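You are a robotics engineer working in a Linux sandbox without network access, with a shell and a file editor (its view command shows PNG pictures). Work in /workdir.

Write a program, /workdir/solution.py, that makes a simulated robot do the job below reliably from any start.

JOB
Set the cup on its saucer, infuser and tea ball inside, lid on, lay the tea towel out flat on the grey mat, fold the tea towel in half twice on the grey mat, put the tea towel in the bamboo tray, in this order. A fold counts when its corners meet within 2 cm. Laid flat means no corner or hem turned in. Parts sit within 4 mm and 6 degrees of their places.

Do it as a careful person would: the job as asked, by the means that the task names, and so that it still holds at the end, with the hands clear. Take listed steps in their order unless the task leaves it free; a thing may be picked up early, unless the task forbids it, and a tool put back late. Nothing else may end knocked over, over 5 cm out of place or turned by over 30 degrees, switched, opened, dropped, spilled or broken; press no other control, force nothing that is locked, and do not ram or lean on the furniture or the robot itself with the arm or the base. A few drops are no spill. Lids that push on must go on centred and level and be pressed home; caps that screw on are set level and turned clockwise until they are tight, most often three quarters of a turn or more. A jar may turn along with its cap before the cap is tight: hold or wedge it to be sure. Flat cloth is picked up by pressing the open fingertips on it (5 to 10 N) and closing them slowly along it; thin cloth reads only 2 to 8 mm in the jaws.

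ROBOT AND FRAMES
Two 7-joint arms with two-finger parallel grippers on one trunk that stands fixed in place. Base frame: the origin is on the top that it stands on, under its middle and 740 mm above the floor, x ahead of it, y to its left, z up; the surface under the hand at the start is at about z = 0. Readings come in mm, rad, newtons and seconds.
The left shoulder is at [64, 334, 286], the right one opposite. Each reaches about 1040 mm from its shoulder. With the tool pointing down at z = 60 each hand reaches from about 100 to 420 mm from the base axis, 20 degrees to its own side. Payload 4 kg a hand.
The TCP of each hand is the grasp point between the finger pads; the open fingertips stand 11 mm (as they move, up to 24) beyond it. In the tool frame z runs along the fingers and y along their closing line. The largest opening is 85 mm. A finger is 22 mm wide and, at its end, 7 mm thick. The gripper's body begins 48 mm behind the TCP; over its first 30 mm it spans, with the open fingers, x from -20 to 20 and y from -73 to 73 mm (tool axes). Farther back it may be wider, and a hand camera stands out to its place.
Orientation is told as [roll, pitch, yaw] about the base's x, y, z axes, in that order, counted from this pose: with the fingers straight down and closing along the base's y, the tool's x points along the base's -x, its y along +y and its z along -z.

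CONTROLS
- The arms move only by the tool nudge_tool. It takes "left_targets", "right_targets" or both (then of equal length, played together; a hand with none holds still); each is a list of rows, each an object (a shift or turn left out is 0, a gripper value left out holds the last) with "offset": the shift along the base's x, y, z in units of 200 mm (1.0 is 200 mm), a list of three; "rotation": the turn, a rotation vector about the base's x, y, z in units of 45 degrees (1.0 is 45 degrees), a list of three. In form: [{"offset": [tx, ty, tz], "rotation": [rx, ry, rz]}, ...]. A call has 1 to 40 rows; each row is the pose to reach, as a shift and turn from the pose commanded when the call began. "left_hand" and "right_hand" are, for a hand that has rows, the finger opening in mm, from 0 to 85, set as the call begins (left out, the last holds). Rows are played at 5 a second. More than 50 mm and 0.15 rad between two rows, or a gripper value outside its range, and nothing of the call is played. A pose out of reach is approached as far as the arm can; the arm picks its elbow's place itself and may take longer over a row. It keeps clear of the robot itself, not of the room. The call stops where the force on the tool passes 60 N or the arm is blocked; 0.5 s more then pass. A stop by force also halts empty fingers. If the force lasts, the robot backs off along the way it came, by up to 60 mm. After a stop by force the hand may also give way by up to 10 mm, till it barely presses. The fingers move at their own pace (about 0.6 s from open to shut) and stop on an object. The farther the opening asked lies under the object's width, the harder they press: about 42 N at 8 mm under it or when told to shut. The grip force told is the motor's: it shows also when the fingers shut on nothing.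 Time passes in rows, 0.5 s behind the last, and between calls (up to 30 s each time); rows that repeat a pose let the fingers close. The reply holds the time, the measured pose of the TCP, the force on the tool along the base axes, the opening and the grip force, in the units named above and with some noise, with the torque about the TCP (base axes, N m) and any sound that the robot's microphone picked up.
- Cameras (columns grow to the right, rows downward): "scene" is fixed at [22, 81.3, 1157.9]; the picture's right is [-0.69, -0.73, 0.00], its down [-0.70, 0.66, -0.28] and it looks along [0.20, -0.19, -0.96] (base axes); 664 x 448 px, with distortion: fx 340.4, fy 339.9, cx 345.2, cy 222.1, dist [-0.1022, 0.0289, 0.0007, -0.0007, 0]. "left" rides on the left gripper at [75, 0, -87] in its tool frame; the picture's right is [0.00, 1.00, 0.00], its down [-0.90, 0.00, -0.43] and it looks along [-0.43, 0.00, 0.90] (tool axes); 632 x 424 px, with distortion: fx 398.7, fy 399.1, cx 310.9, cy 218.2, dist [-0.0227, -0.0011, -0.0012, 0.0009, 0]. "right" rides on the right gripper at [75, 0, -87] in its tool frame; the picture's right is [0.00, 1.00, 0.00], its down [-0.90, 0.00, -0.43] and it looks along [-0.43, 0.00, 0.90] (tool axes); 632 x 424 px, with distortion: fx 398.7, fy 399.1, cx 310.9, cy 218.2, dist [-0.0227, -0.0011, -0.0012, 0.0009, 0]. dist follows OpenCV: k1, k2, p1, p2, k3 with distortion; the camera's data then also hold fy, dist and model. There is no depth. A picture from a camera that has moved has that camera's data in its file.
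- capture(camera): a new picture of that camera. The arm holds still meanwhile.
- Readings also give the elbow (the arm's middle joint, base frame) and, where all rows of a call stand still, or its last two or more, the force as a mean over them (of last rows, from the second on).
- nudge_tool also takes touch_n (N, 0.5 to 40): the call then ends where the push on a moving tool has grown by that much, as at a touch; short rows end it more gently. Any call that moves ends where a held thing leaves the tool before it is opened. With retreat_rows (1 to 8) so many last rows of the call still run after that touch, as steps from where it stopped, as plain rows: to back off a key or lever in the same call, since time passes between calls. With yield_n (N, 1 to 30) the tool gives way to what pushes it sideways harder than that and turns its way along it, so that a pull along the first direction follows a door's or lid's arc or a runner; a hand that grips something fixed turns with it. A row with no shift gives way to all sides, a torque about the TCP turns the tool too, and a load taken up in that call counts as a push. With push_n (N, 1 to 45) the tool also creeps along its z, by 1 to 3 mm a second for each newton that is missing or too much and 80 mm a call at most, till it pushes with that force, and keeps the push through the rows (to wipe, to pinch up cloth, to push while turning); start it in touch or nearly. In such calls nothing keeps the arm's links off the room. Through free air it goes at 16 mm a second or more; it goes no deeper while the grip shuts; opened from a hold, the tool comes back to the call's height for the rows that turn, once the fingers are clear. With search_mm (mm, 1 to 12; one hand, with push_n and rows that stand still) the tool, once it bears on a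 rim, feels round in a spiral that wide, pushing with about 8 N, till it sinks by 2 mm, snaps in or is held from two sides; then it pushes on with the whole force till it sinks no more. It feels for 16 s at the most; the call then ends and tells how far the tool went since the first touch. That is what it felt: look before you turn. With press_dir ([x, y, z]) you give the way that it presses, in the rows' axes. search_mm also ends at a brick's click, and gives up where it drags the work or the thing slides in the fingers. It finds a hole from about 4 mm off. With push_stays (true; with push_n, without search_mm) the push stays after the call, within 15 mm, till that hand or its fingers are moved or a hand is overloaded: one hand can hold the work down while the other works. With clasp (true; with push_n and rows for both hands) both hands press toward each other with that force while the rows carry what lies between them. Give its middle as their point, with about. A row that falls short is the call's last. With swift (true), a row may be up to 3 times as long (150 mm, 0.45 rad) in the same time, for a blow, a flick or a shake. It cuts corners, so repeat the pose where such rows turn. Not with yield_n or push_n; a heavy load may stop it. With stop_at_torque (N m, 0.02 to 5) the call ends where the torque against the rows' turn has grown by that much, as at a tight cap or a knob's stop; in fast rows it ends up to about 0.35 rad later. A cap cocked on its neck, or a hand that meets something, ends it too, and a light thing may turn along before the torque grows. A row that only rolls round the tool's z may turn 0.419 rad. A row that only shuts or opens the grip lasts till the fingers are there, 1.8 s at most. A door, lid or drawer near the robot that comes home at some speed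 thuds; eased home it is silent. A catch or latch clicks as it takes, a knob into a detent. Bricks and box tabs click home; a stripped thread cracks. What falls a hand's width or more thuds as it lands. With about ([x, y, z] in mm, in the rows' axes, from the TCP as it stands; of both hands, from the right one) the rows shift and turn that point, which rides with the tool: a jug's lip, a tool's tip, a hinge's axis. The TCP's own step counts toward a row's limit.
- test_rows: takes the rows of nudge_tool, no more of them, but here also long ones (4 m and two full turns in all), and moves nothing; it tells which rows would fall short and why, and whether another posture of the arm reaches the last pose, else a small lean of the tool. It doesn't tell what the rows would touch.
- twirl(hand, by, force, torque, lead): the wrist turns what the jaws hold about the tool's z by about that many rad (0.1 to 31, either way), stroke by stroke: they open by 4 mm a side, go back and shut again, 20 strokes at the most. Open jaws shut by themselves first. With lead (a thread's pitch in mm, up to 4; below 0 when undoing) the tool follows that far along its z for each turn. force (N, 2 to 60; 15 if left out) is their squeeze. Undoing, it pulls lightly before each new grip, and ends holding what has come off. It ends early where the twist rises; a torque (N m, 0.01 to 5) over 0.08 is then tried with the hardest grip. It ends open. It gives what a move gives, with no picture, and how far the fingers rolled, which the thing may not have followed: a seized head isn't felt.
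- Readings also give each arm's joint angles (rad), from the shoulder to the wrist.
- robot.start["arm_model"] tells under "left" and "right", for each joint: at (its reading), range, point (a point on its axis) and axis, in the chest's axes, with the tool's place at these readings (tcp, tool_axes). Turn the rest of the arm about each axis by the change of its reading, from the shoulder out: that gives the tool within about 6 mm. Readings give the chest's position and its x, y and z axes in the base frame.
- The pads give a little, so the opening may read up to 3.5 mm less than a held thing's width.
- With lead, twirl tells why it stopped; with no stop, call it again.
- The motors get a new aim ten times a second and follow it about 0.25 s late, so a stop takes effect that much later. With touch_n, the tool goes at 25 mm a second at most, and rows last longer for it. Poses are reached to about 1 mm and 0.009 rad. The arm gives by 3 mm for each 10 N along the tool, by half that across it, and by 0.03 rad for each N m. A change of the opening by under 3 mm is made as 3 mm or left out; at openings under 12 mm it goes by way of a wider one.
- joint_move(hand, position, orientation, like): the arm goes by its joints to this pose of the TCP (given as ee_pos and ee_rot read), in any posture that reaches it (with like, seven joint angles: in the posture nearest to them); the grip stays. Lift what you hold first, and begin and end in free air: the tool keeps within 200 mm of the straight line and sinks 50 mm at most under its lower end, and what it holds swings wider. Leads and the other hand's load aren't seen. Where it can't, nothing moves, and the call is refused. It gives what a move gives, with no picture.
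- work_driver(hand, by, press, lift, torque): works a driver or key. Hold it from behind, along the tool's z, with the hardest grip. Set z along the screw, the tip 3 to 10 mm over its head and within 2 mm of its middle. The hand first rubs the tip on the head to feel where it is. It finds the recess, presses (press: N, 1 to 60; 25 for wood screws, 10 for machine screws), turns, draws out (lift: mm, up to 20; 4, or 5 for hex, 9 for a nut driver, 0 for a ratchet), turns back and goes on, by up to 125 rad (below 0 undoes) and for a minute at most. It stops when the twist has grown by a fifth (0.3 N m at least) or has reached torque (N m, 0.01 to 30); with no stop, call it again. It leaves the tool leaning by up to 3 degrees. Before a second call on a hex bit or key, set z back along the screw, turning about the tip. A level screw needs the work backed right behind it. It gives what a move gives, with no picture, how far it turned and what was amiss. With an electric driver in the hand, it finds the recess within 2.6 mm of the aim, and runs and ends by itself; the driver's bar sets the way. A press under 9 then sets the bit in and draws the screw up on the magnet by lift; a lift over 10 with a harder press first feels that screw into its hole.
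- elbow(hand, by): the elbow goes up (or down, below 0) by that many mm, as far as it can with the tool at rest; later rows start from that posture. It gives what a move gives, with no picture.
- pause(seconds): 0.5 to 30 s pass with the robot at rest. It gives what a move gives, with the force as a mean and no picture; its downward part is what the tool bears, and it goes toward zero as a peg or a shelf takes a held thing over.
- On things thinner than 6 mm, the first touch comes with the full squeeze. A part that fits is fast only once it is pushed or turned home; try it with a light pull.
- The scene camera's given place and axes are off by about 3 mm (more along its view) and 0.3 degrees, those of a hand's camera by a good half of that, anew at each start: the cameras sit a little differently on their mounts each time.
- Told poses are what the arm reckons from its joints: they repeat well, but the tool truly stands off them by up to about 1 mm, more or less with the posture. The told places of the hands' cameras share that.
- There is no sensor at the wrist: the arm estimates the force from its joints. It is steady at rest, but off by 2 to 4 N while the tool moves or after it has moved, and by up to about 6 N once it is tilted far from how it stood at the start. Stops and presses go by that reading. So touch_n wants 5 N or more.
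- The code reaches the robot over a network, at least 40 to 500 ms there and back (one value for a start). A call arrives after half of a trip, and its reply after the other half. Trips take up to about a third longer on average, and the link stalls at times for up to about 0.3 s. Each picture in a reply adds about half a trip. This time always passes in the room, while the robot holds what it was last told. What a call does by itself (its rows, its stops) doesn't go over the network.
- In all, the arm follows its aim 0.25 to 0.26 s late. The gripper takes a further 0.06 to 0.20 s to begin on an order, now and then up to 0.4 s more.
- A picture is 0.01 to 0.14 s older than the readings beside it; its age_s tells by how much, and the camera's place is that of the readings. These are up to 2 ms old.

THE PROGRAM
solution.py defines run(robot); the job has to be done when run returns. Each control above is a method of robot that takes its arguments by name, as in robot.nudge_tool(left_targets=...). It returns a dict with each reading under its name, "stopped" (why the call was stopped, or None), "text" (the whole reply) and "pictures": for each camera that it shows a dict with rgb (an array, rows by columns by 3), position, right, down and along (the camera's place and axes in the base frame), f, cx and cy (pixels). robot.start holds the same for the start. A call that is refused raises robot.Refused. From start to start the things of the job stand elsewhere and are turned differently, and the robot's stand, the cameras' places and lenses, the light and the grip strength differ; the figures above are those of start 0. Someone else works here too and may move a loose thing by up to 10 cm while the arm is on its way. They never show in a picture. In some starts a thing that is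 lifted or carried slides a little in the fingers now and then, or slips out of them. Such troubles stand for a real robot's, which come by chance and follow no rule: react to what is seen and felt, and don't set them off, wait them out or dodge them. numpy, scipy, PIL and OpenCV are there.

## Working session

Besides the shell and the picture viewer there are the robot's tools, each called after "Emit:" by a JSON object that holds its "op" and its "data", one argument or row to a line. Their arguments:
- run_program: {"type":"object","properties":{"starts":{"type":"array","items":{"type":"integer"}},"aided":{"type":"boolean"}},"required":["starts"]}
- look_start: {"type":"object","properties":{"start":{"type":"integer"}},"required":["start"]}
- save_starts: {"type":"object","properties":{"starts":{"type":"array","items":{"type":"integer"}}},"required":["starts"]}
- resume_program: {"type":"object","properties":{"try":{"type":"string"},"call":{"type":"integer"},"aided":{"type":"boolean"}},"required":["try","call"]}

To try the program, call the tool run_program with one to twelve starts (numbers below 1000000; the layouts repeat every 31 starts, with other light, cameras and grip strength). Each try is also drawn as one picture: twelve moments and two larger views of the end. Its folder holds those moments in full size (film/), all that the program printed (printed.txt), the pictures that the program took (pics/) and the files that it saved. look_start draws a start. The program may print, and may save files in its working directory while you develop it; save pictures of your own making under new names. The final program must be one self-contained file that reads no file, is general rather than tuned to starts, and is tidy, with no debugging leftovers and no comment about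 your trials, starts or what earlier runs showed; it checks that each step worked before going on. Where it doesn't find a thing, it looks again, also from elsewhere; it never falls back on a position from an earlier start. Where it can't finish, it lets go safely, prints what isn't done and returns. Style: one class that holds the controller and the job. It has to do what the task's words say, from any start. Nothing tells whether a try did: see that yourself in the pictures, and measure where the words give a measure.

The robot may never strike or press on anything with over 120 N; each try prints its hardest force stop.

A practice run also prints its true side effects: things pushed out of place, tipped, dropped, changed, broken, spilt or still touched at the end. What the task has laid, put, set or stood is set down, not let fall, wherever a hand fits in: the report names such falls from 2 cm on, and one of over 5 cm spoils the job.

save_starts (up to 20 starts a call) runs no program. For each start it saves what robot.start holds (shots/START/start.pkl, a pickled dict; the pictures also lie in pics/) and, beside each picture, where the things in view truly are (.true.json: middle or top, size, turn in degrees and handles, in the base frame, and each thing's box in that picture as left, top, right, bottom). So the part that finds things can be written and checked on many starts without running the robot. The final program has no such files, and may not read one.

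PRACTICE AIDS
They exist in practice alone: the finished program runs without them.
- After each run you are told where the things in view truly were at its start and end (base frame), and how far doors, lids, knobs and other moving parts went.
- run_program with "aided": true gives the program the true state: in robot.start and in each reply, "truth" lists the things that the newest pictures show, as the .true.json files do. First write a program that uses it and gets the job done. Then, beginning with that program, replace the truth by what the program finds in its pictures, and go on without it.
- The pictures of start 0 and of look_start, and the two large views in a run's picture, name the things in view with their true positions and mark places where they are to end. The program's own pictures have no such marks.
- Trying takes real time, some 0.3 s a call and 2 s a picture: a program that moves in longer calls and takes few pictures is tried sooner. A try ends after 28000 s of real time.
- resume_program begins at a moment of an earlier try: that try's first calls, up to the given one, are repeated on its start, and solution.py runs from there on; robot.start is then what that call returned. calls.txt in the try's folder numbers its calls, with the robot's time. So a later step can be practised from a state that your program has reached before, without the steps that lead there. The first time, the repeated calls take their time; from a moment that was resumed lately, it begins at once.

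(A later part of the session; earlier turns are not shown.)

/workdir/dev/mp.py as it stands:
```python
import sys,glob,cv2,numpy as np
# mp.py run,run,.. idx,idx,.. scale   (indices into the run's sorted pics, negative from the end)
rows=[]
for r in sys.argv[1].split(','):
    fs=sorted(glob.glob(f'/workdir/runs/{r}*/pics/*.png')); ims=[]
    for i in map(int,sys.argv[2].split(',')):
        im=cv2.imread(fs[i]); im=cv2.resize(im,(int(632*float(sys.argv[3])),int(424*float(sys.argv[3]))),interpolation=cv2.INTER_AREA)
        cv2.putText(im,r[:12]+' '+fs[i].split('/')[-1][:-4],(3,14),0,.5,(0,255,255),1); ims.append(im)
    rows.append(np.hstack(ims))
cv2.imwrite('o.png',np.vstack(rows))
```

```bash
cd /workdir/runs; for d in 10[1-9]_* 11[0-9]_*; do echo "== $d"; cut -c1-170 $d/printed.txt | tail -9; done
```

```text
== 101_start1
variant {}
([[249, 287, 2], [543, 286, 2], [547, 283, 1], [250, 286, 1]], 0.51, 10.0) [301.4 180.2]
slid 8 [396.4 261.4   0. ] ([[232, 308, 2], [517, 361, -22], [523, 359, -22], [233, 307, 1]], 0.51, 10.0)
(array([462.2, -97. ,   0. ]), array([ 0.9, -0.5,  0. ]), array([ 0.5,  0.9, -0. ]), array([300. , 179.7])) ([[232, 308, 2], [517, 361, -22], [523, 359, -22], [233, 307, 
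16 [0.194, 1.442, 0.222, 1.014, -1.538, 1.545, -2.26]
None
3.5 ([[234, 310, 2], [518, 354, -8], [525, 349, -7], [235, 309, 1]], 0.5, 12.0)
== 102_start1
[[182, 334, 2], [476, 332, 2], [480, 329, 1], [183, 333, 1]]
[[180, 358, 5], [474, 354, -4], [477, 351, -4], [182, 353, -2]]
[[181, 378, 0], [472, 350, -24], [476, 349, -23], [183, 349, -4]]
w 3.2 [[180, 375, 17], [470, 349, -25], [474, 346, -25], [182, 345, 15]]
EXC ^^^^^^^^^^^^^^^^^^^^^^^^^^^^^^^^^^^^^^^^^^^^^^^^^^^^^
  File "solution.py", line 245, in go
    raise Trouble(stopped)
<run_path>.Trouble: stopped in row 10 (left hand): the force on the tool passed its limit at 60 N (the readings are from after the stop); the commanded pose is now the me

== 103_start1
[[184, 397, -26], [470, 347, -51], [475, 344, -49], [185, 382, -29]]
w 2.9 [[185, 419, 1], [463, 343, -53], [470, 337, -51], [187, 389, 3]]
back 20 [[175, 274, 50], [455, 308, 2], [460, 308, 1], [180, 250, 36]]
pinch 25 6.4 [[174, 274, 50], [455, 307, 2], [460, 306, 1], [180, 250, 35]]
mid [[310, 279, 140], [462, 307, 2], [467, 305, 1], [316, 257, 123]]
end 30 [[448, 305, 51], [463, 308, 2], [467, 305, 1], [458, 286, 33]] [0.511, 1.189, 0.283, 1.155, -1.189, 1.335, -2.035]
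swept [[448, 305, 51], [463, 308, 2], [467, 305, 1], [458, 286, 33]]
rel [[442, 344, 37], [460, 316, 1], [465, 313, 1], [448, 317, 27]]
43 ('spread 85 3d 96', [[399, 369, -44], [461, 317, 1], [464, 314, 1], [409, 377, -10]]) [180.8 237. ]
== 104_start1
variant ({}, {'W': 60, 'deep': 24, 'roll': 4})
left w 2.4 2.4 [[248, 272, 1], [543, 284, 1], [547, 281, 1], [253, 298, 1]] [[276, 274, 78], [543, 284, 1], [547, 281, 1], [254, 301, 1]]
right w 11.2 10.9 [[276, 274, 78], [541, 271, 3], [546, 270, 3], [252, 303, 1]] [[276, 274, 78], [508, 268, 76], [544, 288, 4], [252, 303, 1]]
== 105_start1
variant ({'W': 60, 'deep': 36, 'side': 14}, {'W': 60, 'deep': 36, 'push': 20, 'steps': (50, 40, 30, 20, 12, 0)})
left w 10.9 10.9 [[249, 263, 1], [542, 285, 1], [547, 282, 1], [252, 266, 0]] [[274, 252, 66], [542, 285, 1], [546, 281, 1], [255, 297, 1]]
right w 6.4 5.1 [[274, 252, 66], [544, 259, 1], [551, 258, 1], [260, 302, 1]] [[274, 250, 66], [512, 255, 67], [518, 254, 68], [257, 301, 1]]
== 106_start1
variant {'W': 37, 'push': 20, 'step': 8}
{'W': 37, 'push': 20, 'step': 8} z 0.8 2.3 w 2.4 2.4 [[296, 319, 1], [503, 313, 1], [530, 303, 1], [269, 303, 1]]
{'W': 37, 'push': 20, 'step': 8} z 0.6 2.1 w 2.4 2.4 [[305, 314, 71], [535, 299, 1], [556, 287, 1], [272, 306, 1]]
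{'W': 37, 'push': 20, 'step': 8} z 0.9 2.4 w 6.4 2.4 [[285, 320, 9], [488, 301, 30], [555, 292, 1], [271, 309, 1]]
== 107_start1
variant {'W': 58, 'push': 20, 'step': 10}
{'W': 58, 'push': 20, 'step': 10} z -2.9 2.4 w 11.5 11.2 [[290, 317, 1], [486, 322, 1], [523, 303, 1], [272, 302, 1]]
{'W': 58, 'push': 20, 'step': 10} z -3.6 2.1 w 9.1 3.5 [[302, 316, 70], [485, 331, 1], [525, 308, 1], [305, 301, 29]]
{'W': 58, 'push': 20, 'step': 10} z -3.9 1.9 w 6.1 4.0 [[282, 323, 7], [501, 320, 79], [496, 309, 61], [255, 288, 1]]
== 108_start1
variant {'W': 58, 'push': 8, 'step': 0}
{'W': 58, 'push': 8, 'step': 0} z -2.5 2.5 w 11.5 11.2 [[297, 320, 1], [478, 324, 1], [524, 301, 1], [271, 301, 1]]
{'W': 58, 'push': 8, 'step': 0} z -3.0 2.1 w 3.2 3.2 [[298, 312, 86], [482, 326, 1], [520, 298, 1], [296, 296, 42]]
{'W': 58, 'push': 8, 'step': 0} z -3.2 2.2 w 6.7 2.9 [[303, 328, 5], [500, 317, 92], [494, 301, 56], [268, 285, 16]]
== 109_start1
40 ('spread 29 3d 34', [[455, 310, 8], [458, 300, 2], [463, 299, 1], [465, 282, 26]]) [147.1 187.3]
slid 46 85.1 [251. 377. -24.] [[321, 373, -38], [319, 354, -31], [323, 351, -30], [322, 381, -14]]
scooped 49 85.1 [252. 344.  10.] [[320, 375, -37], [317, 356, -31], [322, 351, -30], [321, 383, -11]]
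level 52 18.4 [251. 372.   1.] [[317, 391, -21], [311, 373, -25], [315, 368, -26], [319, 391, -6]]
shut 54 4.8 [251. 372.   1.] [[320, 392, -20], [313, 378, -22], [315, 376, -23], [320, 392, 0]]
hung 58 4.8 [770. 201. 206.] [[738, 260, 182], [752, 262, 182], [746, 261, 180], [745, 268, 201]]
draped 60 4.8 [626. 203.  22.] [[604, 274, 20], [638, 249, 5], [624, 247, 5], [614, 275, 32]]
slipped 65 15.7 [598. 203.  52.] [[602, 272, 7], [639, 250, 5], [626, 247, 5], [606, 272, 16]]
69 ('spread 44 3d 44', [[602, 273, 7], [639, 249, 5], [626, 247, 5], [605, 272, 15]])
== 110_start1
right [301.6 239.    4.6] [225.1 -25.    0. ] 183.5873415856636 True
pressed 7 36.0 [301. 303.  27.] [[247, 286, 1], [543, 286, 2], [547, 283, 1], [250, 286, 1]]
arch 12 36.0 [301. 303.  27.] [[256, 288, 2], [530, 289, 2], [534, 288, 1], [257, 287, 1]]
in 14 36.0 [301. 257.  22.] [[260, 289, 3], [528, 293, 1], [532, 290, 1], [267, 286, 2]]
EXC ^^^^^^^^^^^^^^^^^^^^^^^^^^^^^^^^^^^^^^^^^^^^^^^^^^^^^^^^^^^^^^^^^^^^^^^^^^^^^^^^^^^^^^^^^^^^^^^^^^^^^^^^^^^^^^
  File "solution.py", line 247, in go
    raise Trouble(stopped)
<run_path>.Trouble: stopped in row 4 (right hand): the held thing left the tool; the commanded pose is now the measured one

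== 111_start1
slipped 36 16.0 [456. 319.  21.] [[470, 299, 8], [455, 303, 1], [461, 301, 1], [315, 132, 1]]
EXC ^^^^^^^^^^^^^^^^^^^^^^^^^^^^^^^^^^^^^^^^
  File "solution.py", line 1444, in check_fold
    return super().check_fold(t, w)
           ~~~~~~~~~~~~~~~~~~^^^^^^
  File "solution.py", line 1166, in check_fold
    raise Trouble("the fold came out crooked")
<run_path>.Trouble: the fold came out crooked

== 112_start1
variant {'turn': 0, 'push': 10, 'steps': (76, 68, 58, 48, 36, 22, 0), 'off': 0}
EXC rame(t); print(spread3(s),size,UV(m))
                 ~~~~~~~^^^
  File "solution.py", line 739, in frame
    middle, size, turn = cv2.minAreaRect(towel["outline"][:, :2].astype(np.float32))
                                         ~~~~~^^^^^^^^^^^
TypeError: 'NoneType' object is not subscriptable

== 113_start1
variant {'turn': 0, 'push': 10, 'steps': (76, 68, 58, 48, 36, 22, 0), 'off': 0}
('spread 12 3d 13', [[419, 281, 1], [418, 281, 5], [430, 279, 9], [426, 278, 2]]) [155.1 180.3] [348.2 198.1   0. ]
pressed 85.1 [348. 198.  -9.] [-0.8, 1.3, 2.7] ('spread 12 3d 13', [[419, 281, 2], [418, 281, 5], [430, 279, 9], [426, 278, 2]])
48 46.7 [350. 201.   1.] [1.2, -0.9, 12.0] ('spread 12 3d 12', [[414, 279, 1], [413, 280, 4], [424, 275, 7], [419, 275, 1]])
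0 13.1 [351. 200.   3.] [2.7, -0.8, 10.2] ('spread 11 3d 11', [[412, 279, 1], [407, 276, 7], [417, 273, 7], [415, 275, 2]])
lifted 12.8 [348. 199.  68.] [0.5, 1.3, -1.6] ('spread 35 3d 38', [[407, 278, 6], [382, 272, 34], [386, 273, 20], [372, 276, 16]])
down 13.1 [351. 201.   8.] [-0.1, -0.6, 1.0] ('spread 47 3d 47', [[401, 282, 7], [406, 267, 5], [416, 257, 2], [373, 272, 4]])
open 85.6 [351. 200.  -9.] [0.0, 0.0, 2.7] ('spread 52 3d 52', [[402, 286, 7], [414, 275, 4], [424, 265, 6], [373, 274, 3]])
off 85.1 [351. 200. 123.] [0.3, -0.1, -2.3] ('spread 51 3d 51', [[402, 286, 5], [414, 275, 2], [424, 266, 3], [374, 275, 3]])
== 114_start1
variant {'turn': 90, 'push': 10, 'steps': (76, 68, 58, 48, 36, 22, 0), 'off': 0}
('spread 12 3d 13', [[419, 281, 1], [418, 281, 5], [430, 279, 9], [426, 278, 2]]) [155.1 180.3] [348.2 198.1   0. ]
pressed 85.1 [348. 199. -10.] [-0.6, -0.9, 1.6] ('spread 12 3d 13', [[419, 281, 2], [419, 281, 6], [430, 279, 9], [426, 278, 2]])
48 49.9 [348. 201.  -0.] [0.9, -0.6, 10.7] ('spread 11 3d 13', [[416, 268, 2], [415, 268, 6], [426, 267, 10], [423, 266, 2]])
0 8.0 [348. 200.   4.] [0.5, 1.7, 11.3] ('spread 12 3d 13', [[415, 243, 1], [414, 243, 6], [426, 240, 9], [421, 240, 2]])
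lifted 6.7 [348. 198.  69.] [-1.6, 0.3, -1.2] ('spread 15 3d 18', [[412, 205, 20], [414, 214, 30], [424, 214, 30], [419, 211, 25]])
down 6.7 [346. 201.  12.] [1.5, 1.0, 0.3] ('spread 32 3d 33', [[411, 213, 1], [414, 243, 5], [421, 243, 8], [417, 240, 1]])
open 85.6 [347. 201. -10.] [-0.9, -1.7, 3.9] ('spread 56 3d 57', [[412, 224, 2], [418, 279, 4], [427, 279, 7], [421, 278, 1]])
off 85.1 [348. 200. 123.] [1.4, -0.1, -0.6] ('spread 56 3d 56', [[412, 224, 1], [419, 280, 3], [428, 278, 6], [421, 279, 1]])
== 115_start1
EXC in(t); print(s.n,spread3(s),s.frame(t)[3])
  File "solution.py", line 1217, in fold_again
    self.gather(poses)
    ~~~~~~~~~~~^^^^^^^
  File "solution.py", line 899, in gather
    self.grip(poses, opening, push_n=self.V["push"])
                                     ~~~~~~^^^^^^^^
KeyError: 'push'

== 116_start1
open 53 r85.1 [723. 201.  -3.] [[619, 251, 5], [622, 266, 7], [629, 276, 5], [617, 248, 7]]
EXC ~~~~~~~~~~^^^^^^^^^^^^^^^^^^^^^^^^^^^^^^
  File "solution.py", line 1358, in check_fold
    return super().check_fold(t, w)
           ~~~~~~~~~~~~~~~~~~^^^^^^
  File "solution.py", line 1180, in check_fold
    raise Trouble("the fold came out crooked")
<run_path>.Trouble: the fold came out crooked

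== 117_start1
    self.gather(poses)
    ~~~~~~~~~~~^^^^^^^
  File "solution.py", line 901, in gather
    self.check_hold()
    ~~~~~~~~~~~~~~~^^
  File "solution.py", line 913, in check_hold
    raise Trouble("the towel is not in the fingers")
<run_path>.Trouble: the towel is not in the fingers

== 118_start1
laid 17 l4.5 [332. 164.  15.] r4.0 [460. 165.  13.] [[308, 277, 2], [296, 279, 1], [315, 313, 1], [315, 284, 1]]
EXC ^^^^^^^^^^^^^^^^^^^^^^^^^^^^^^^^^^^^^^^^
  File "solution.py", line 1358, in check_fold
    return super().check_fold(t, w)
           ~~~~~~~~~~~~~~~~~~^^^^^^
  File "solution.py", line 1180, in check_fold
    raise Trouble("the fold came out crooked")
<run_path>.Trouble: the fold came out crooked

== 119_start1
variant {'push': 5, 'steps': (85, 78, 72, 66, 60, 54, 48, 42, 36, 30, 24, 18, 0)}
36 15 l36.0 [396. 264.   6.] r36.8 [397. 131.   3.] [[274, 288, 2], [521, 285, 2], [525, 282, 1], [276, 288, 1]]
0 20 l5.1 [396. 264.   8.] r8.3 [397. 130.   5.] [[293, 289, 2], [498, 283, 3], [510, 279, 1], [294, 288, 1]]
hang 22 l5.1 [327. 393. 101.] r4.8 [462. 392. 101.] [[306, 380, -3], [315, 405, -9], [315, 390, -24], [313, 389, -9]]
laid 24 l5.1 [329. 163.  15.] r4.8 [463. 164.  13.] [[308, 265, 1], [310, 272, 6], [313, 284, 1], [310, 269, 2]]
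29 ('spread 20 3d 20', [[308, 265, 1], [310, 272, 6], [313, 284, 1], [310, 269, 2]]) [178.4 155.7]
```

```bash
cd /workdir/dev; sed -n '/def fold_again/,/def put_towel_away/p' old/109/p_cloth.py; cat xt.py xw.py
```

```text
    def fold_again(self, sheet):
        """Lay the sheet's left side on its right side.

        The left hand carries the two loose corners, the right hand the end of the first fold.
        """
        key, middle = self.draw_back(*self.take_by_faces(sheet, 22, 0, self.V["depth"]))
        sheet = self.look_at_towel("right", middle + 30 * self.across, self.azimuth(self.across) + 260, 430, 4)
        if not sheet:
            raise Trouble("the folded towel is not to be seen")
        near_left, near_right, far_right, _ = self.corners(sheet)
        along = self.unit(far_right - near_right + np.cross(UP, near_right - near_left))
        across, middle = np.cross(along, UP), (near_left + near_right) / 2
        pinch = self.table_pose("right", near_left + 16 * across + 14 * along, self.azimuth(along) + 180, 0)
        self.approach({"right": pinch}, PINCH)
        self.holding.add("right")
        self.move({"right": self.shifted(pinch, -10 * UP)}, step=5, rigid=True, touch_n=6)
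        self.move({"right": self.shifted(self.pose("right"), PINCH / 2 * across)}, step=10, opening=0, hold=1, rigid=True, push_n=8)
        self.check_hold()
        self.probe("pinched")

        def arc(start, share, height, beyond):
            """A place on the way from a point over the fold line to its mirror image."""
            radius = (middle - start[:3]) @ across
            return (start[:3] + (radius + beyond / 2) * (1 - np.cos(np.pi * share)) * across
                    + (share * (height - start[2]) + np.sin(np.pi * share) * (0.8 * radius - 10)) * UP)

        right, shares = self.pose("right"), np.linspace(0, 1, 27)[1:]
        keys = [np.r_[arc(key, share, 15, self.V["beyond"]) - 3 * np.sin(np.pi * share) * along, key[3] + 8 * share,
                      np.interp(share, (0, 0.4), (key[4], 50)), -90 + 170 * share] for share in shares]
        self.carry({"left": [self.aimed(key) for key in keys],
                    "right": [np.r_[arc(right, share, 14, self.V["rbeyond"]), right[3:]] for share in shares]}, rigid=True)
        self.probe("over")
        self.grip(["right"], 25)
        self.holding.remove("right")
        self.move({"right": [self.shifted(self.pose("right"), ahead * across - 6 * UP) for ahead in (8, 38)]}, step=15)
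        self.press(far_right - 35 * across - 90 * along, self.azimuth(across) + 200, 20)
        self.slip_off(keys[-1], 45 * along + 6 * UP)
        return self.check_fold(self.survey_towel(far_right - 75 * across - 90 * along, 400, 10), (SHORT / 2, LONG / 2))

    def slip_off(self, key, shift):
        """Open the left hand and draw its lower finger out from under the cloth, which the right hand holds down."""
        self.grip(["left"], 16)
        self.holding.clear()
        self.move({"left": self.aimed(self.shifted(key, shift))}, step=12, rigid=True)
        self.probe("slipped")
        high = self.shifted(key, shift + 90 * UP)
        self.move({"left": self.aimed_path(key, high, np.r_[self.site_point(0, 200, 220), 0, 0, 0])}, rigid=True)

    # --------------------------------------------------- putting the towel away

    def lay_in_tray(self, stack):
        """Carry the folded towel by its hems and drape it into the bamboo tray from the far end."""
        turn = (self.tray["yaw"] - self.azimuth(self.across) + 45) % 90 - 45
        way = self.heading(self.azimuth(self.across) + turn)
        key, _ = self.take_by_faces(stack, self.frame(stack)[3][0] / 2, 10, 28)
        self.move({"right": self.retire("right")})
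        keys = [np.r_[self.tray["centre"] + ahead * way + height * UP, key[3] + 90 + turn, lean, -90]
                for ahead, height, lean in ((0, 215, 80), (82, 205, 80), (78, 160, 80), (10, 90, 58), (-62, 22, 35))]
        lifted = self.shifted(key, 60 * UP - 20 * self.along), self.shifted(key, 215 * UP - 50 * self.along)
        self.carry({"left": self.aimed_path(key, *lifted, *keys[:2])}, step=25, hold=3, rigid=True)
        self.probe("hung")
        self.carry({"left": self.aimed_path(*keys[1:])}, step=16, rigid=True)
        self.probe("draped")
        self.press(self.tray["centre"] + 15 * way, self.azimuth(way) + 180, 60)
        self.slip_off(keys[-1], 30 * UP - 28 * way)
        stack = self.look_at_towel("right", self.tray["centre"], self.azimuth(way) + 180, 370, 14)
        if self.outside(self.tray, self.check_fold(stack, (LONG / 2, SHORT / 2))["outline"]).max() > -4:
            raise Trouble("the towel lies on the tray's rim")

    # -------------------------------------------------------------------- the job

    def put_towel_away(self):
def experiment(s):
    greys(s); V=variant([dict(back=50,shut=52,push=10,lean=55,deep=22)]); s.PROBE=True
    t=s.see_towel(s.capture('left'),s.site_point(0,85),6)
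    c=s.corners(t); _,ac,al,size=s.frame(t); print(cs(s),[UV(p).round() for p in c])
    corner=c[3]
    p=corner+(8+42.5+4)*ac-V['back']*al
    r=s.table_pose('right',p,s.azimuth(al),25)
    if not 25<s.twist('right',r)<335: r=s.table_pose('right',p,s.azimuth(al)+180,-25)
    print('right',UV(r),r[3:],s.twist('right',r),s.in_reach('right',r))
    sw=s.wrapped(s.azimuth(ac)-s.azimuth(s.across)); L=np.radians(V['lean']); O=36
    def key(inset,deep,z,o=O):
        tip=corner+inset*ac-deep*al+z*UP
        return np.r_[tip+o/2*(np.sin(L)*UP-np.cos(L)*al),sw,V['lean'],-90]
    up=np.r_[key(54,-50,120)[:4],0,-90]
    s.go({'left':[s.way_up('left'),s.aimed(up)]},opening=O); s.straighten('left'); s.holding.add('left')
    s.go({'left':s.aimed_path(up,key(54,-40,40),key(54,-25,12))},rigid=True)
    s.go({'right':[s.shifted(r,120*UP),s.shifted(r,10*UP)]},opening=85)
    s.move({'right':s.shifted(r,-30*UP)},step=5,rigid=True,touch_n=5)
    s.probe('pressed')
    for o in (76,68,60,V['shut']): s.grip(['right'],o,push_n=V['push'])
    s.probe('arch')
    s.go({'left':[s.aimed(key(54,-10,7)),s.aimed(key(54,V['deep'],7))]},step=8,rigid=True)
    s.probe('in')
    s.go({'right':[s.shifted(s.pose('right'),-40*s.fingers(r)),s.shifted(s.pose('right'),120*UP-70*al+60*ac)]},step=20)
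    s.probe('off')
    s.go({'left':s.aimed(key(22,V['deep']+3,10))},step=8,rigid=True)
    s.probe('slid')
    s.grip(['left'],0,hold=1)
    s.probe('shut')
    k=key(22,V['deep']+3,10); s.go({'left':s.aimed(s.shifted(k,40*UP+15*ac))},rigid=True)
    s.probe('lifted')
def experiment(s):
    greys(s); V=variant([dict(turn=0,push=10,steps=(76,68,58,48,36,22,0),off=0),dict(turn=90,push=10,steps=(76,68,58,48,36,22,0),off=0)])
    t=s.look_at_towel('right',s.site_point(-40,60),s.azimuth(s.along)+180,380,10)
    m,ac,al,size=s.frame(t); print(spread3(s),size,UV(m))
    def pr(w): s.capture('left'); print(w,s.width('right'),UV(s.pose('right')).round(),s.state['right_wrist_force'],spread3(s))
    yaw=s.azimuth(al)+180-V['turn']
    r=s.table_pose('right',m,yaw,0)
    s.move({'left':s.view_pose('left',m+25*UP,s.azimuth(s.across)-35,260,35)})
    s.go({'right':[s.shifted(r,120*UP),s.shifted(r,12*UP)]},opening=85)
    s.move({'right':s.shifted(r,-30*UP)},step=5,rigid=True,touch_n=5)
    pr('pressed')
    for o in V['steps']:
        s.grip(['right'],o,push_n=V['push'])
        if o in (48,0): pr(o)
    p=s.pose('right')
    s.move({'right':s.shifted(p,70*UP)},step=15,hold=3); pr('lifted')
    s.move({'right':s.shifted(p,8*UP)},step=8,rigid=True)
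    s.move({'right':s.shifted(p,-20*UP)},step=4,rigid=True,touch_n=5); pr('down')
    for o in (20,40,55,68,77,85): s.grip(['right'],o,push_n=6,hold=1)
    pr('open')
    s.move({'right':s.shifted(p,120*UP)},step=15); s.move({'right':s.shifted(p,120*UP)},step=15); pr('off')
```

```bash
cd /workdir/dev; cat x7.py; cd ../runs; for d in 06[7-9]_* 07*_* 08[01]_*; do echo "== $d"; cut -c1-200 $d/printed.txt | tail -7; done
```

```text
def finish(s,way,yaw):
    t = s.look_at_towel("right", s.tray["centre"], yaw, 370, 14)
    print(spread3(s),s.frame(t)[3],s.things['tea towel']['top_z'],s.outside(s.tray,t['outline']).max())
def to_tray(s, stack, inside=10, W=40, off=0, end=55):
    middle, across, along, size = s.frame(stack)
    back = stack["outline"][np.abs((stack["outline"] - middle) @ along - off) < 20]
    spine = middle + ((back - middle) @ across).min() * across+off*along
    pose = s.pinch_poses("right", spine + inside*across, across, W)
    pose = [p for p in pose if s.heading(p[3])@along<0][0]
    s.pinch({"right": pose}, W); print('w',s.width('right'),cs(s)); s.capture('right')
    way = s.heading(s.azimuth(s.along) + (s.tray["yaw"] - s.azimuth(s.along) + 45) % 90 - 45)
    def course(*places):
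        return [s.make_pose("right", s.tray["centre"] + ahead * way - off*np.cross(UP,way)+height * UP, s.azimuth(way) + 90) for ahead, height in places]
    s.carry({"right": [s.shifted(pose, 100 * UP + 40 * across), s.shifted(pose, 190 * UP + 110 * across)] + course((-220, 190))}, step=30, hold=2); print(cs(s)); s.capture('right')
    s.carry({"right": course((-170, 130), (-70, 110), (end-35, 50), (end, 22), (end, 10))}, step=20); print(cs(s)); s.capture('right')
    s.let_go(["right"], 40)
    finish(s,way,s.azimuth(way) + 90)
def experiment(s):
    greys(s)
    t=s.see_towel(s.capture('right'),s.site_point(-40,70),10)
    f,k=variant([('to_tray',dict(inside=22,W=62)),('to_tray',dict(inside=17,W=52,off=15))]); globals()[f](s,t,**k)
def by_middle(s, stack, turn=0, W=85, du=0, dv=0):
    middle, across, along, size = s.frame(stack)
    d=s.heading(s.azimuth(across)+turn); p=middle+du*across+dv*along
    pose = min(s.pinch_poses("right", p, d, W),key=lambda p:abs(s.twist('right',p)-180))
    s.go({'left':s.rest_pose('left'),'right':s.shifted(pose,150*UP)},opening=W); s.go({'right':s.shifted(pose,12*UP)}); s.holding.add('right')
    s.move({'right': s.shifted(pose, -25 * UP)}, step=5, rigid=True, touch_n=6); s.grip(['right'], 0, hold=1, push_n=8)
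    print('w',s.width('right'),cs(s)); s.capture('right')
    a = s.heading(s.azimuth(s.across) + (s.tray["yaw"] - s.azimuth(s.across) + 45) % 90 - 45); yaw=pose[3]+s.wrapped(s.azimuth(a)-s.azimuth(across))
    goal=np.r_[s.tray['centre']+du*a+dv*np.cross(UP,a),yaw,0,0]
    s.carry({'right':s.shifted(pose,100*UP)},step=20,hold=2); print(cs(s)); s.capture('right')
    s.carry({'right':[s.shifted(goal,100*UP),s.shifted(goal,18*UP)]},step=25)
    s.move({'right':goal},step=4,touch_n=5,rigid=True); print(cs(s)); s.capture('right')
    for w in (30,55,72,W): s.grip(['right'],w,hold=1,push_n=6)
    print(cs(s)); s.let_go(['right'],W)
    finish(s,a,s.azimuth(a) - 90)
def experiment(s):
    greys(s)
    t=s.see_towel(s.capture('right'),s.site_point(-40,70),10)
    f,k=variant([('by_middle',dict()),('by_middle',dict(turn=90))]); globals()[f](s,t,**k)
def by_two(s, stack, W=46, inside=18, near=22, far=38, spread=18):
    middle, across, along, size = s.frame(stack)
    def spine(off):
        back = stack["outline"][np.abs((stack["outline"] - middle) @ along - off) < 12]
        return middle + (((back - middle) @ across).min()+inside) * across+off*along
    yaw=s.azimuth(across)+180; a,b=near-size[1]/2,size[1]/2-far
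    right=s.table_pose('right',spine(a),yaw,0); left=s.table_pose('left',spine(b),yaw,-15)
    s.pinch({'right':right},W); print('w',s.width('right'),cs(s)); s.capture('right')
    right=s.pose('right')+[0,0,8,0,0,-25]; s.go({'right':right},rigid=True); print('room',s.between_hands((left,right),W))
    s.pinch({'left':left},W); print('w',s.width('left'),cs(s)); s.capture('left')
    way = s.heading(s.azimuth(-s.along) + (s.tray["yaw"] - s.azimuth(-s.along) + 45) % 90 - 45)
    def pair(c,way,pitch,half=(b-a-W+6)/2):
        side=np.cross(UP,way); y=yaw+s.wrapped(s.azimuth(way)-yaw)
        return {'left':np.r_[c-half*side,y,pitch,spread],'right':np.r_[c+half*side,y,pitch,-spread]}
    c=(s.pose('left')[:3]+s.pose('right')[:3])/2; half=s.gap(s.pose('left'),s.pose('right'))/2; print('half',half)
    def path(*ps): return {h:[pair(*p,half=half)[h] for p in ps] for h in HANDS}
    T=s.tray['centre']; off=(a+b)/2*-np.cross(UP,way)
    s.carry(path((c+90*UP+30*across,-across,-15),(c+185*UP+110*across,-across,-15)),step=25,hold=2); print(cs(s)); s.capture('left')
    mid=s.heading(s.azimuth(way)-45)
    s.carry(path(((c+T)/2+100*across+195*UP,mid,-15),(T+off-70*way+195*UP,way,-15)),step=30,hold=3); print(cs(s)); s.capture('left')
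    s.carry(path(*[(T+off+d*way+z*UP,way,p) for d,z,p in ((-65,150,-15),(-40,118,-15),(20,75,-15),(58,25,-15),(62,10,-15))]),step=18); print(cs(s)); s.capture('left')
    s.let_go(HANDS,36)
    finish(s,way,225)
def experiment(s):
    greys(s)
    t=s.see_towel(s.capture('right'),s.site_point(-40,70),10)
    f,k=variant([('by_two',dict())]); globals()[f](s,t,**k)
def slide(s,stack,goal,turn):
    middle, across, along, size = s.frame(stack)
    pose=s.table_pose('right',middle,s.azimuth(across)+180,0)
    s.go({'left':s.rest_pose('left'),'right':s.shifted(pose,150*UP)},opening=85); s.go({'right':s.shifted(pose,5*UP)}); s.holding.add('right')
    s.move({'right': s.shifted(pose, -25 * UP)}, step=5, rigid=True, touch_n=5); p=s.pose('right')
    print(s.move({'right':[p+[0,0,0,turn,0,0],np.r_[goal[:2],p[2],p[3]+turn,0,0]]},step=20,rigid=True,push_n=5)); print(cs(s)); s.capture('right')
    s.holding.clear(); s.go({'right':s.raised('right',60)})
def tow(s, stack, inside=7, W=32, z=48, end=70):
    middle, across, along, size = s.frame(stack)
    back = stack["outline"][np.abs((stack["outline"] - middle) @ along) < 20]
    spine = middle + ((back - middle) @ across).max() * across
    pose = [p for p in s.pinch_poses("right", spine - inside*across, across, W) if s.heading(p[3])@along<0][0]
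    s.pinch({"right": pose}, W); print('w',s.width('right'),cs(s)); s.capture('right')
    way = s.heading(s.azimuth(s.across) + (s.tray["yaw"] - s.azimuth(s.across) + 45) % 90 - 45)
    def course(*places):
        return [s.make_pose("right", s.tray["centre"] + ahead * way + height * UP, s.azimuth(way) - 90) for ahead, height in places]
    s.carry({"right": course((-140, z), (-70, z))}, step=15); print(cs(s)); s.capture('right')
    s.carry({"right": course((-10, 25), (end, 12))}, step=15); print(cs(s)); s.capture('right')
    s.let_go(["right"], 26)
    finish(s,way,s.azimuth(way) - 90)
def experiment(s):
    greys(s)
    t=s.see_towel(s.capture('right'),s.site_point(-40,70),10)
    goal=s.tray['centre']-250*s.across; slide(s,t,goal,180)
    t=s.look_at_towel('right',goal,225,380,10)
    tow(s,t)
def tow_apex(s, stack, inside=14, W=46, z=48):
    a = s.heading(s.azimuth(s.across) + (s.tray["yaw"] - s.azimuth(s.across) + 45) % 90 - 45); b=np.cross(UP,a); way=s.unit(150*a+180*b)
    goal=s.tray['centre']-300*way
    middle, across, along, size = s.frame(stack)
    pose=s.table_pose('right',middle,s.azimuth(across)+180,0)
    s.go({'right':s.shifted(pose,100*UP)},opening=85); s.go({'right':s.shifted(pose,5*UP)}); s.holding.add('right')
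    s.move({'right': s.shifted(pose, -25 * UP)}, step=5, rigid=True, touch_n=5); p=s.pose('right')
    mid=middle+((goal-middle)@b)*b
    print(s.move({'right':[np.r_[q[:2],p[2],s.azimuth(a)+180,0,0] for q in (mid+30*a,goal)]},step=25,push_n=5)); print(cs(s))
    s.holding.clear(); s.go({'right':s.raised('right',60)})
    stack=s.look_at_towel('right',goal,225,380,8)
    apex=stack['outline'][np.argmax(stack['outline']@way)]
    pose = min(s.pinch_poses("right", apex - inside*way, way, W),key=lambda p:abs(s.twist('right',p)-200))
    s.pinch({"right": pose}, W); print('w',s.width('right'),cs(s)); s.capture('right')
    def course(*places):
        return [np.r_[s.tray["centre"] + ahead * way + height * UP, pose[3],0,0] for ahead, height in places]
    s.carry({"right": course((-180, z), (-70, z))}, step=15); print(cs(s)); s.capture('right')
    s.carry({"right": course((20, 35), (100, 14))}, step=15); print(cs(s)); s.capture('right')
    s.let_go(["right"], 26)
    finish(s,a,s.azimuth(a) - 90)
def experiment(s):
    greys(s)
    t=s.see_towel(s.capture('right'),s.site_point(40,70),10)
    f,k=variant([('tow',dict(inside=12,W=44)),('tow_apex',dict())]); globals()[f](s,t,**k)
== 067_start1
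variant {}
([[277, 239, 2], [517, 238, 1], [521, 235, 1], [279, 239, 1]], 0.35, 104.0)
w 5.6 3.5 ([[294, 245, 2], [487, 247, 1], [496, 242, 1], [296, 245, 1]], 0.31, 104.0)
([[522, 274, 16], [552, 277, 28], [534, 268, 9], [532, 274, 11]], 0.08, 173.0)
([[420, 280, 1], [417, 279, 5], [430, 276, 9], [426, 278, 3]], 0.24, 45.0)
('spread 13 3d 14', [[420, 280, 1], [419, 280, 5], [431, 276, 9], [425, 279, 3]]) [156.1 179. ] 16.0
== 068_start1
EXC = s.frame(stack)
                                  ~~~~~~~^^^^^^^
  File "solution.py", line 698, in frame
    middle, size, turn = cv2.minAreaRect(towel["outline"][:, :2].astype(np.float32))
                                         ~~~~~^^^^^^^^^^^
TypeError: 'NoneType' object is not subscriptable

== 069_start1
variant {}
w 10.4 ([[410, 280, 1], [408, 279, 5], [419, 276, 10], [416, 279, 3]], 0.25, 19.0)
([[480, 262, 35], [511, 270, 55], [415, 262, 1], [419, 241, 1]], 0.15, 196.0)
([[624, 269, 8], [658, 289, 14], [513, 203, 1], [511, 163, 3]], 0.32, 51.0)
('spread 129 3d 129', [[624, 269, 5], [658, 289, 15], [513, 203, 1], [510, 163, 2]]) [280.8 155.2] 49.0 53.612115669861595
== 070_start1
variant ('to_tray', {'inside': 22, 'W': 62})
w 3.2 ([[404, 279, 1], [402, 279, 5], [414, 275, 8], [409, 278, 3]], 0.22, 30.0)
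([[445, 247, 41], [492, 272, 70], [495, 274, 56], [465, 248, 37]], 0.08, 205.0)
([[625, 284, 6], [676, 283, 5], [648, 288, 5], [629, 286, 5]], 0.24, 44.0)
('spread 52 3d 52', [[624, 284, 7], [676, 283, 5], [648, 287, 5], [629, 285, 5]]) [161.8 179.3] 36.0 -16.44435814908539
== 071_start1
variant ('by_apex', {})
w 4.0 ([[404, 263, 1], [403, 263, 5], [414, 259, 9], [410, 262, 3]], 0.24, 20.0) 223.79341210945
([[446, 53, 49], [479, 44, 58], [479, 27, 46], [457, 53, 41]], 0.1, 251.0)
([[596, 179, 6], [628, 160, 8], [636, 136, 9], [602, 161, 5]], 0.28, 26.0)
('spread 59 3d 59', [[595, 178, 6], [628, 160, 7], [636, 136, 8], [602, 161, 5]]) [200.7 167.8] 28.0 -7.077828500123772
== 072_start1
variant ('to_tray', {'inside': 22, 'W': 62})
w 3.2 ([[403, 281, 1], [400, 281, 5], [414, 278, 8], [409, 280, 2]], 0.23, 32.0)
([[736, 19, 47], [738, -11, 75], [742, -13, 60], [739, 4, 46]], 0.08, 210.0)
([[718, 130, 5], [766, 152, 15], [756, 138, 7], [755, 129, 5]], 0.24, 34.0)
('spread 52 3d 52', [[718, 130, 5], [767, 150, 10], [756, 138, 7], [756, 128, 5]]) [166.9 150.8] 35.0 -32.46893251623921
== 073_start1
variant ('to_tray', {'inside': 17, 'W': 52, 'off': 15})
w 4.5 ([[405, 284, 1], [397, 284, 5], [415, 281, 10], [411, 282, 3]], 0.24, 38.0)
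([[780, -5, 56], [752, -40, 80], [769, -32, 68], [767, -12, 40]], 0.09, 207.0)
([[786, 141, 6], [771, 155, 14], [779, 146, 12], [783, 130, 8]], 0.25, 39.0)
('spread 28 3d 29', [[786, 142, 6], [774, 157, 13], [779, 147, 12], [784, 131, 8]]) [179.9 154. ] 40.0 -22.101147609133477
== 074_start1
variant ('by_middle', {})
w 10.9 ([[414, 278, 1], [407, 274, 6], [417, 272, 4], [414, 276, 3]], 0.18, 35.0)
([[426, 273, 1], [394, 203, 44], [429, 267, 9], [426, 272, 3]], 0.18, 125.0)
([[504, 274, 2], [729, 213, 5], [540, 269, 1], [466, 247, 1]], 0.32, 48.0)
([[494, 276, 3], [751, 218, 5], [540, 270, 1], [460, 244, 1]], 0.34, 44.0)
('spread 85 3d 85', [[493, 275, 3], [750, 218, 5], [541, 271, 1], [460, 244, 1]]) [255.1 182.6] 45.0 100.64378092581796
== 075_start1
variant ('by_middle', {'turn': 90})
w 6.7 ([[407, 247, 1], [409, 246, 7], [419, 245, 9], [412, 247, 3]], 0.14, 44.0)
([[403, 192, 41], [410, 208, 49], [417, 211, 49], [412, 198, 42]], 0.06, 135.0)
([[747, 202, 5], [745, 228, 6], [754, 231, 9], [750, 214, 5]], 0.11, 56.0)
([[747, 202, 5], [742, 256, 5], [752, 256, 5], [750, 212, 5]], 0.19, 59.0)
('spread 55 3d 55', [[748, 201, 5], [742, 256, 5], [752, 256, 5], [750, 212, 5]]) [152.3 146.1] 60.0 -41.53533550112144
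== 076_start1
room 16.04506721326618
w 11.2 ([[411, 272, 2], [408, 267, 5], [420, 264, 4], [415, 271, 3]], 0.23, 32.0)
half 56.27102106714964
([[431, 242, 64], [452, 237, 104], [445, 239, 86], [436, 235, 65]], 0.14, 219.0)
([[645, 269, 57], [656, 310, 93], [746, 317, 37], [710, 284, 22]], 0.13, 223.0)
([[629, 246, 12], [634, 241, 11], [725, 309, 5], [712, 269, 16]], 0.26, 49.0)
('spread 113 3d 113', [[622, 248, 5], [626, 242, 7], [718, 308, 5], [704, 269, 15]]) [181.  218.9] 41.0 -1.1358820413723265
== 077_start1
  File "solution.py", line 834, in pinch
    self.check_hold()
    ~~~~~~~~~~~~~~~^^
  File "solution.py", line 838, in check_hold
    raise Trouble("the towel is not in the fingers")
<run_path>.Trouble: the towel is not in the fingers

== 078_start1
variant ('tow', {'inside': 12, 'W': 44})
w 10.4 ([[373, 123, 1], [378, 124, 6], [365, 127, 10], [368, 125, 3]], 0.25, 19.0)
([[490, 120, 1], [503, 117, 4], [482, 122, 6], [486, 121, 2]], 0.24, 58.0)
([[618, 122, 6], [634, 117, 11], [616, 122, 15], [617, 122, 7]], 0.26, 28.0)
('spread 20 3d 20', [[618, 122, 6], [634, 117, 10], [615, 122, 15], [616, 121, 7]]) [149.9 178. ] 26.0 -24.723915358607243
== 079_start1
variant ('tow_apex', {})
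None
([[421, -116, 1], [424, -115, 6], [413, -113, 10], [416, -115, 3]], 0.27, 15.0)
w 2.4 ([[440, -106, 2], [443, -105, 6], [431, -103, 10], [435, -105, 3]], 0.26, 23.0)
([[543, -11, 2], [546, -6, 6], [534, -5, 9], [538, -11, 3]], 0.23, 56.0)
([[653, 98, 6], [650, 120, 11], [640, 118, 14], [646, 104, 11]], 0.26, 26.0)
('spread 22 3d 24', [[653, 98, 6], [651, 117, 11], [641, 116, 14], [646, 102, 10]]) [153.9 185.3] 30.0 -13.46008692641199
== 080_start1
variant {'inside': 7, 'W': 46, 'lengthwise': True, 'spread': True}
w 4.0 ([[377, 121, 1], [384, 120, 4], [368, 123, 6], [372, 122, 2]], 0.23, 26.0)
([[503, 121, 1], [515, 118, 6], [493, 117, 2], [498, 119, 2]], 0.17, 64.0)
([[641, 109, 10], [646, 101, 13], [632, 96, 15], [644, 97, 8]], 0.21, 39.0)
('spread 16 3d 18', [[641, 105, 5], [638, 99, 12], [627, 97, 11], [641, 96, 5]]) [146.6 179.2] 38.0 -17.88739427161518
== 081_start1
variant {'inside': 17, 'W': 52}
w 3.5 ([[378, 123, 2], [388, 124, 6], [375, 127, 11], [373, 124, 3]], 0.23, 39.0)
([[505, 107, 1], [522, 113, 10], [508, 114, 10], [504, 108, 5]], 0.22, 79.0)
([[629, 109, 8], [650, 115, 11], [639, 115, 15], [633, 108, 10]], 0.25, 46.0)
('spread 21 3d 22', [[629, 108, 8], [649, 115, 11], [638, 115, 15], [633, 108, 10]]) [148.5 178.2] 29.0 -27.94918698653231
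```

```bash
cd /workdir/dev; python3 mp.py 125 4,5,6 0.9; cp o.png a.png; ls ../runs/110_start1/pics | grep png; python3 mp.py 110 -3,-2,-1 0.9; python3 -c "
import cv2,numpy as np
cv2.imwrite('o.png',np.vstack([cv2.imread('a.png'),cv2.imread('o.png')]))"; sed -n '/def aimed/,/def fold_again/p' old/109/p_cloth.py
```

```text
096_left.png
097_left.png
098_scene.png
104_left.png
109_left.png
112_left.png
    def aimed(self, key):
        """The left hand's pose for a key [x, y, z, swing, lean, turn].

        The fingers lean toward the robot, or that many degrees anticlockwise from there; turn rolls the
        hand about them, and at -90 and 90 one finger is above the other.
        """
        swing, lean, turn = key[3:]
        pose = self.make_pose("left", self.site, self.azimuth(-self.along))
        return np.r_[key[:3], pose[3] + swing + turn, lean * self.heading(-turn)[:2]]

    def aimed_path(self, *keys):
        """Close waypoints that lead the left hand on from the first key through the others."""
        path = []
        for start, end in zip(keys, keys[1:]):
            swing, lean, turn = end[3:] - start[3:]
            angle = np.linalg.norm([swing + turn, lean, np.radians(max(start[4], end[4])) * turn])
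            path += list(np.linspace(start, end, 2 + int(angle / 7.5))[1:])
        return [self.aimed(key) for key in path]

    def press(self, point, yaw, opening):
        """Set the right hand's open fingertips lightly on the cloth."""
        pose = self.table_pose("right", point, yaw, 0)
        self.go({"right": [self.raised("right", 70), self.shifted(pose, 70 * UP), self.shifted(pose, 16 * UP)]}, opening=opening)
        self.move({"right": self.shifted(pose, -25 * UP)}, step=5, rigid=True, touch_n=5)

    def take_by_faces(self, towel, inset, swing, depth):
        """Grip all layers of the folded towel at its hems, that far from its left side and that deep.

        The right hand slides the hems over the table's edge and stays pressed on the towel. The left hand's
        lower finger scoops them up from below and strokes them straight. Returns the left hand's key and
        where the towel's middle has come to.
        """
        middle, across, along, size = self.frame(towel)
        left = self.free_side + 25
        goal = self.site_point(left + size[0] / 2, self.edge + OVERHANG - size[1] / 2)

        def key(out, pad, opening=OPEN):
            """The lower pad at that height, with its tip that far outside the edge."""
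            place = self.site_point(left + inset, self.edge + out - 13 * (opening / OPEN) ** 3, pad + opening / 2)
            return np.r_[place, swing, 90, -90]

        upright = np.r_[self.site_point(left + inset, self.edge + 40, 220), swing, 0, -90]
        self.go({"left": [self.way_up("left"), self.aimed(upright)]}, opening=OPEN)
        self.straighten("left")
        self.holding.add("left")
        self.go({"left": self.aimed_path(upright, key(60, 40), key(45, -OVERHANG - 12))}, rigid=True)
        self.press(middle - 45 * along, self.azimuth(across) + 225, OPEN)
        slid = np.r_[(goal - 45 * self.along)[:2], self.pose("right")[2:]]
        slid[3] += self.wrapped(self.azimuth(self.across) - self.azimuth(across))
        self.go({"right": slid}, step=15, rigid=True, push_n=5)
        self.probe("slid")
        self.go({"left": self.aimed(key(-30, -OVERHANG - 12))}, step=10, rigid=True, touch_n=8)
        self.go({"left": [self.aimed(key(out, pad)) for out, pad in ((-30, -50), (0, -42), (12, -33))]}, step=6, rigid=True)
        self.probe("scooped")
        last = key(OVERHANG - depth, 1, 0)
        self.go({"left": self.aimed(key(OVERHANG - depth - 6, -3, 18))}, step=5, opening=18, rigid=True)
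        self.go({"left": self.aimed(last)}, step=5, rigid=True)
        self.probe("level")
        self.grip(["left"], 0, hold=1)
        self.probe("shut")
        self.check_hold()
        return last, goal

    def draw_back(self, key, middle):
        """Slide the sheet back onto the mat, turned a little; the left fingers come upright, which takes the curl out
        of the corner they hold. Returns their key."""
        across = self.heading(self.azimuth(self.across) + SLANT)
        along = np.cross(UP, across)
        reach = (SHORT / 2 * across + LONG / 4 * along) @ self.along
        goal = self.site_point((middle - self.site) @ self.across, self.mat_edge - 18 - reach)

        def moved(pose):
            offset = pose[:3] - middle
            return np.r_[goal + offset @ self.across * across + offset @ self.along * along + offset[2] * UP, pose[3] + SLANT, pose[4:]]

        steep = np.r_[key[:2], 9, key[3], 25, key[5]]
        self.carry({"left": self.aimed_path(key, steep)}, rigid=True)
        steep[4] = self.V["steep"]
        self.carry({"left": self.aimed(moved(steep)), "right": moved(self.pose("right"))}, step=14, rigid=True)
        return moved(steep), goal

    def fold_again(self, sheet):
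```

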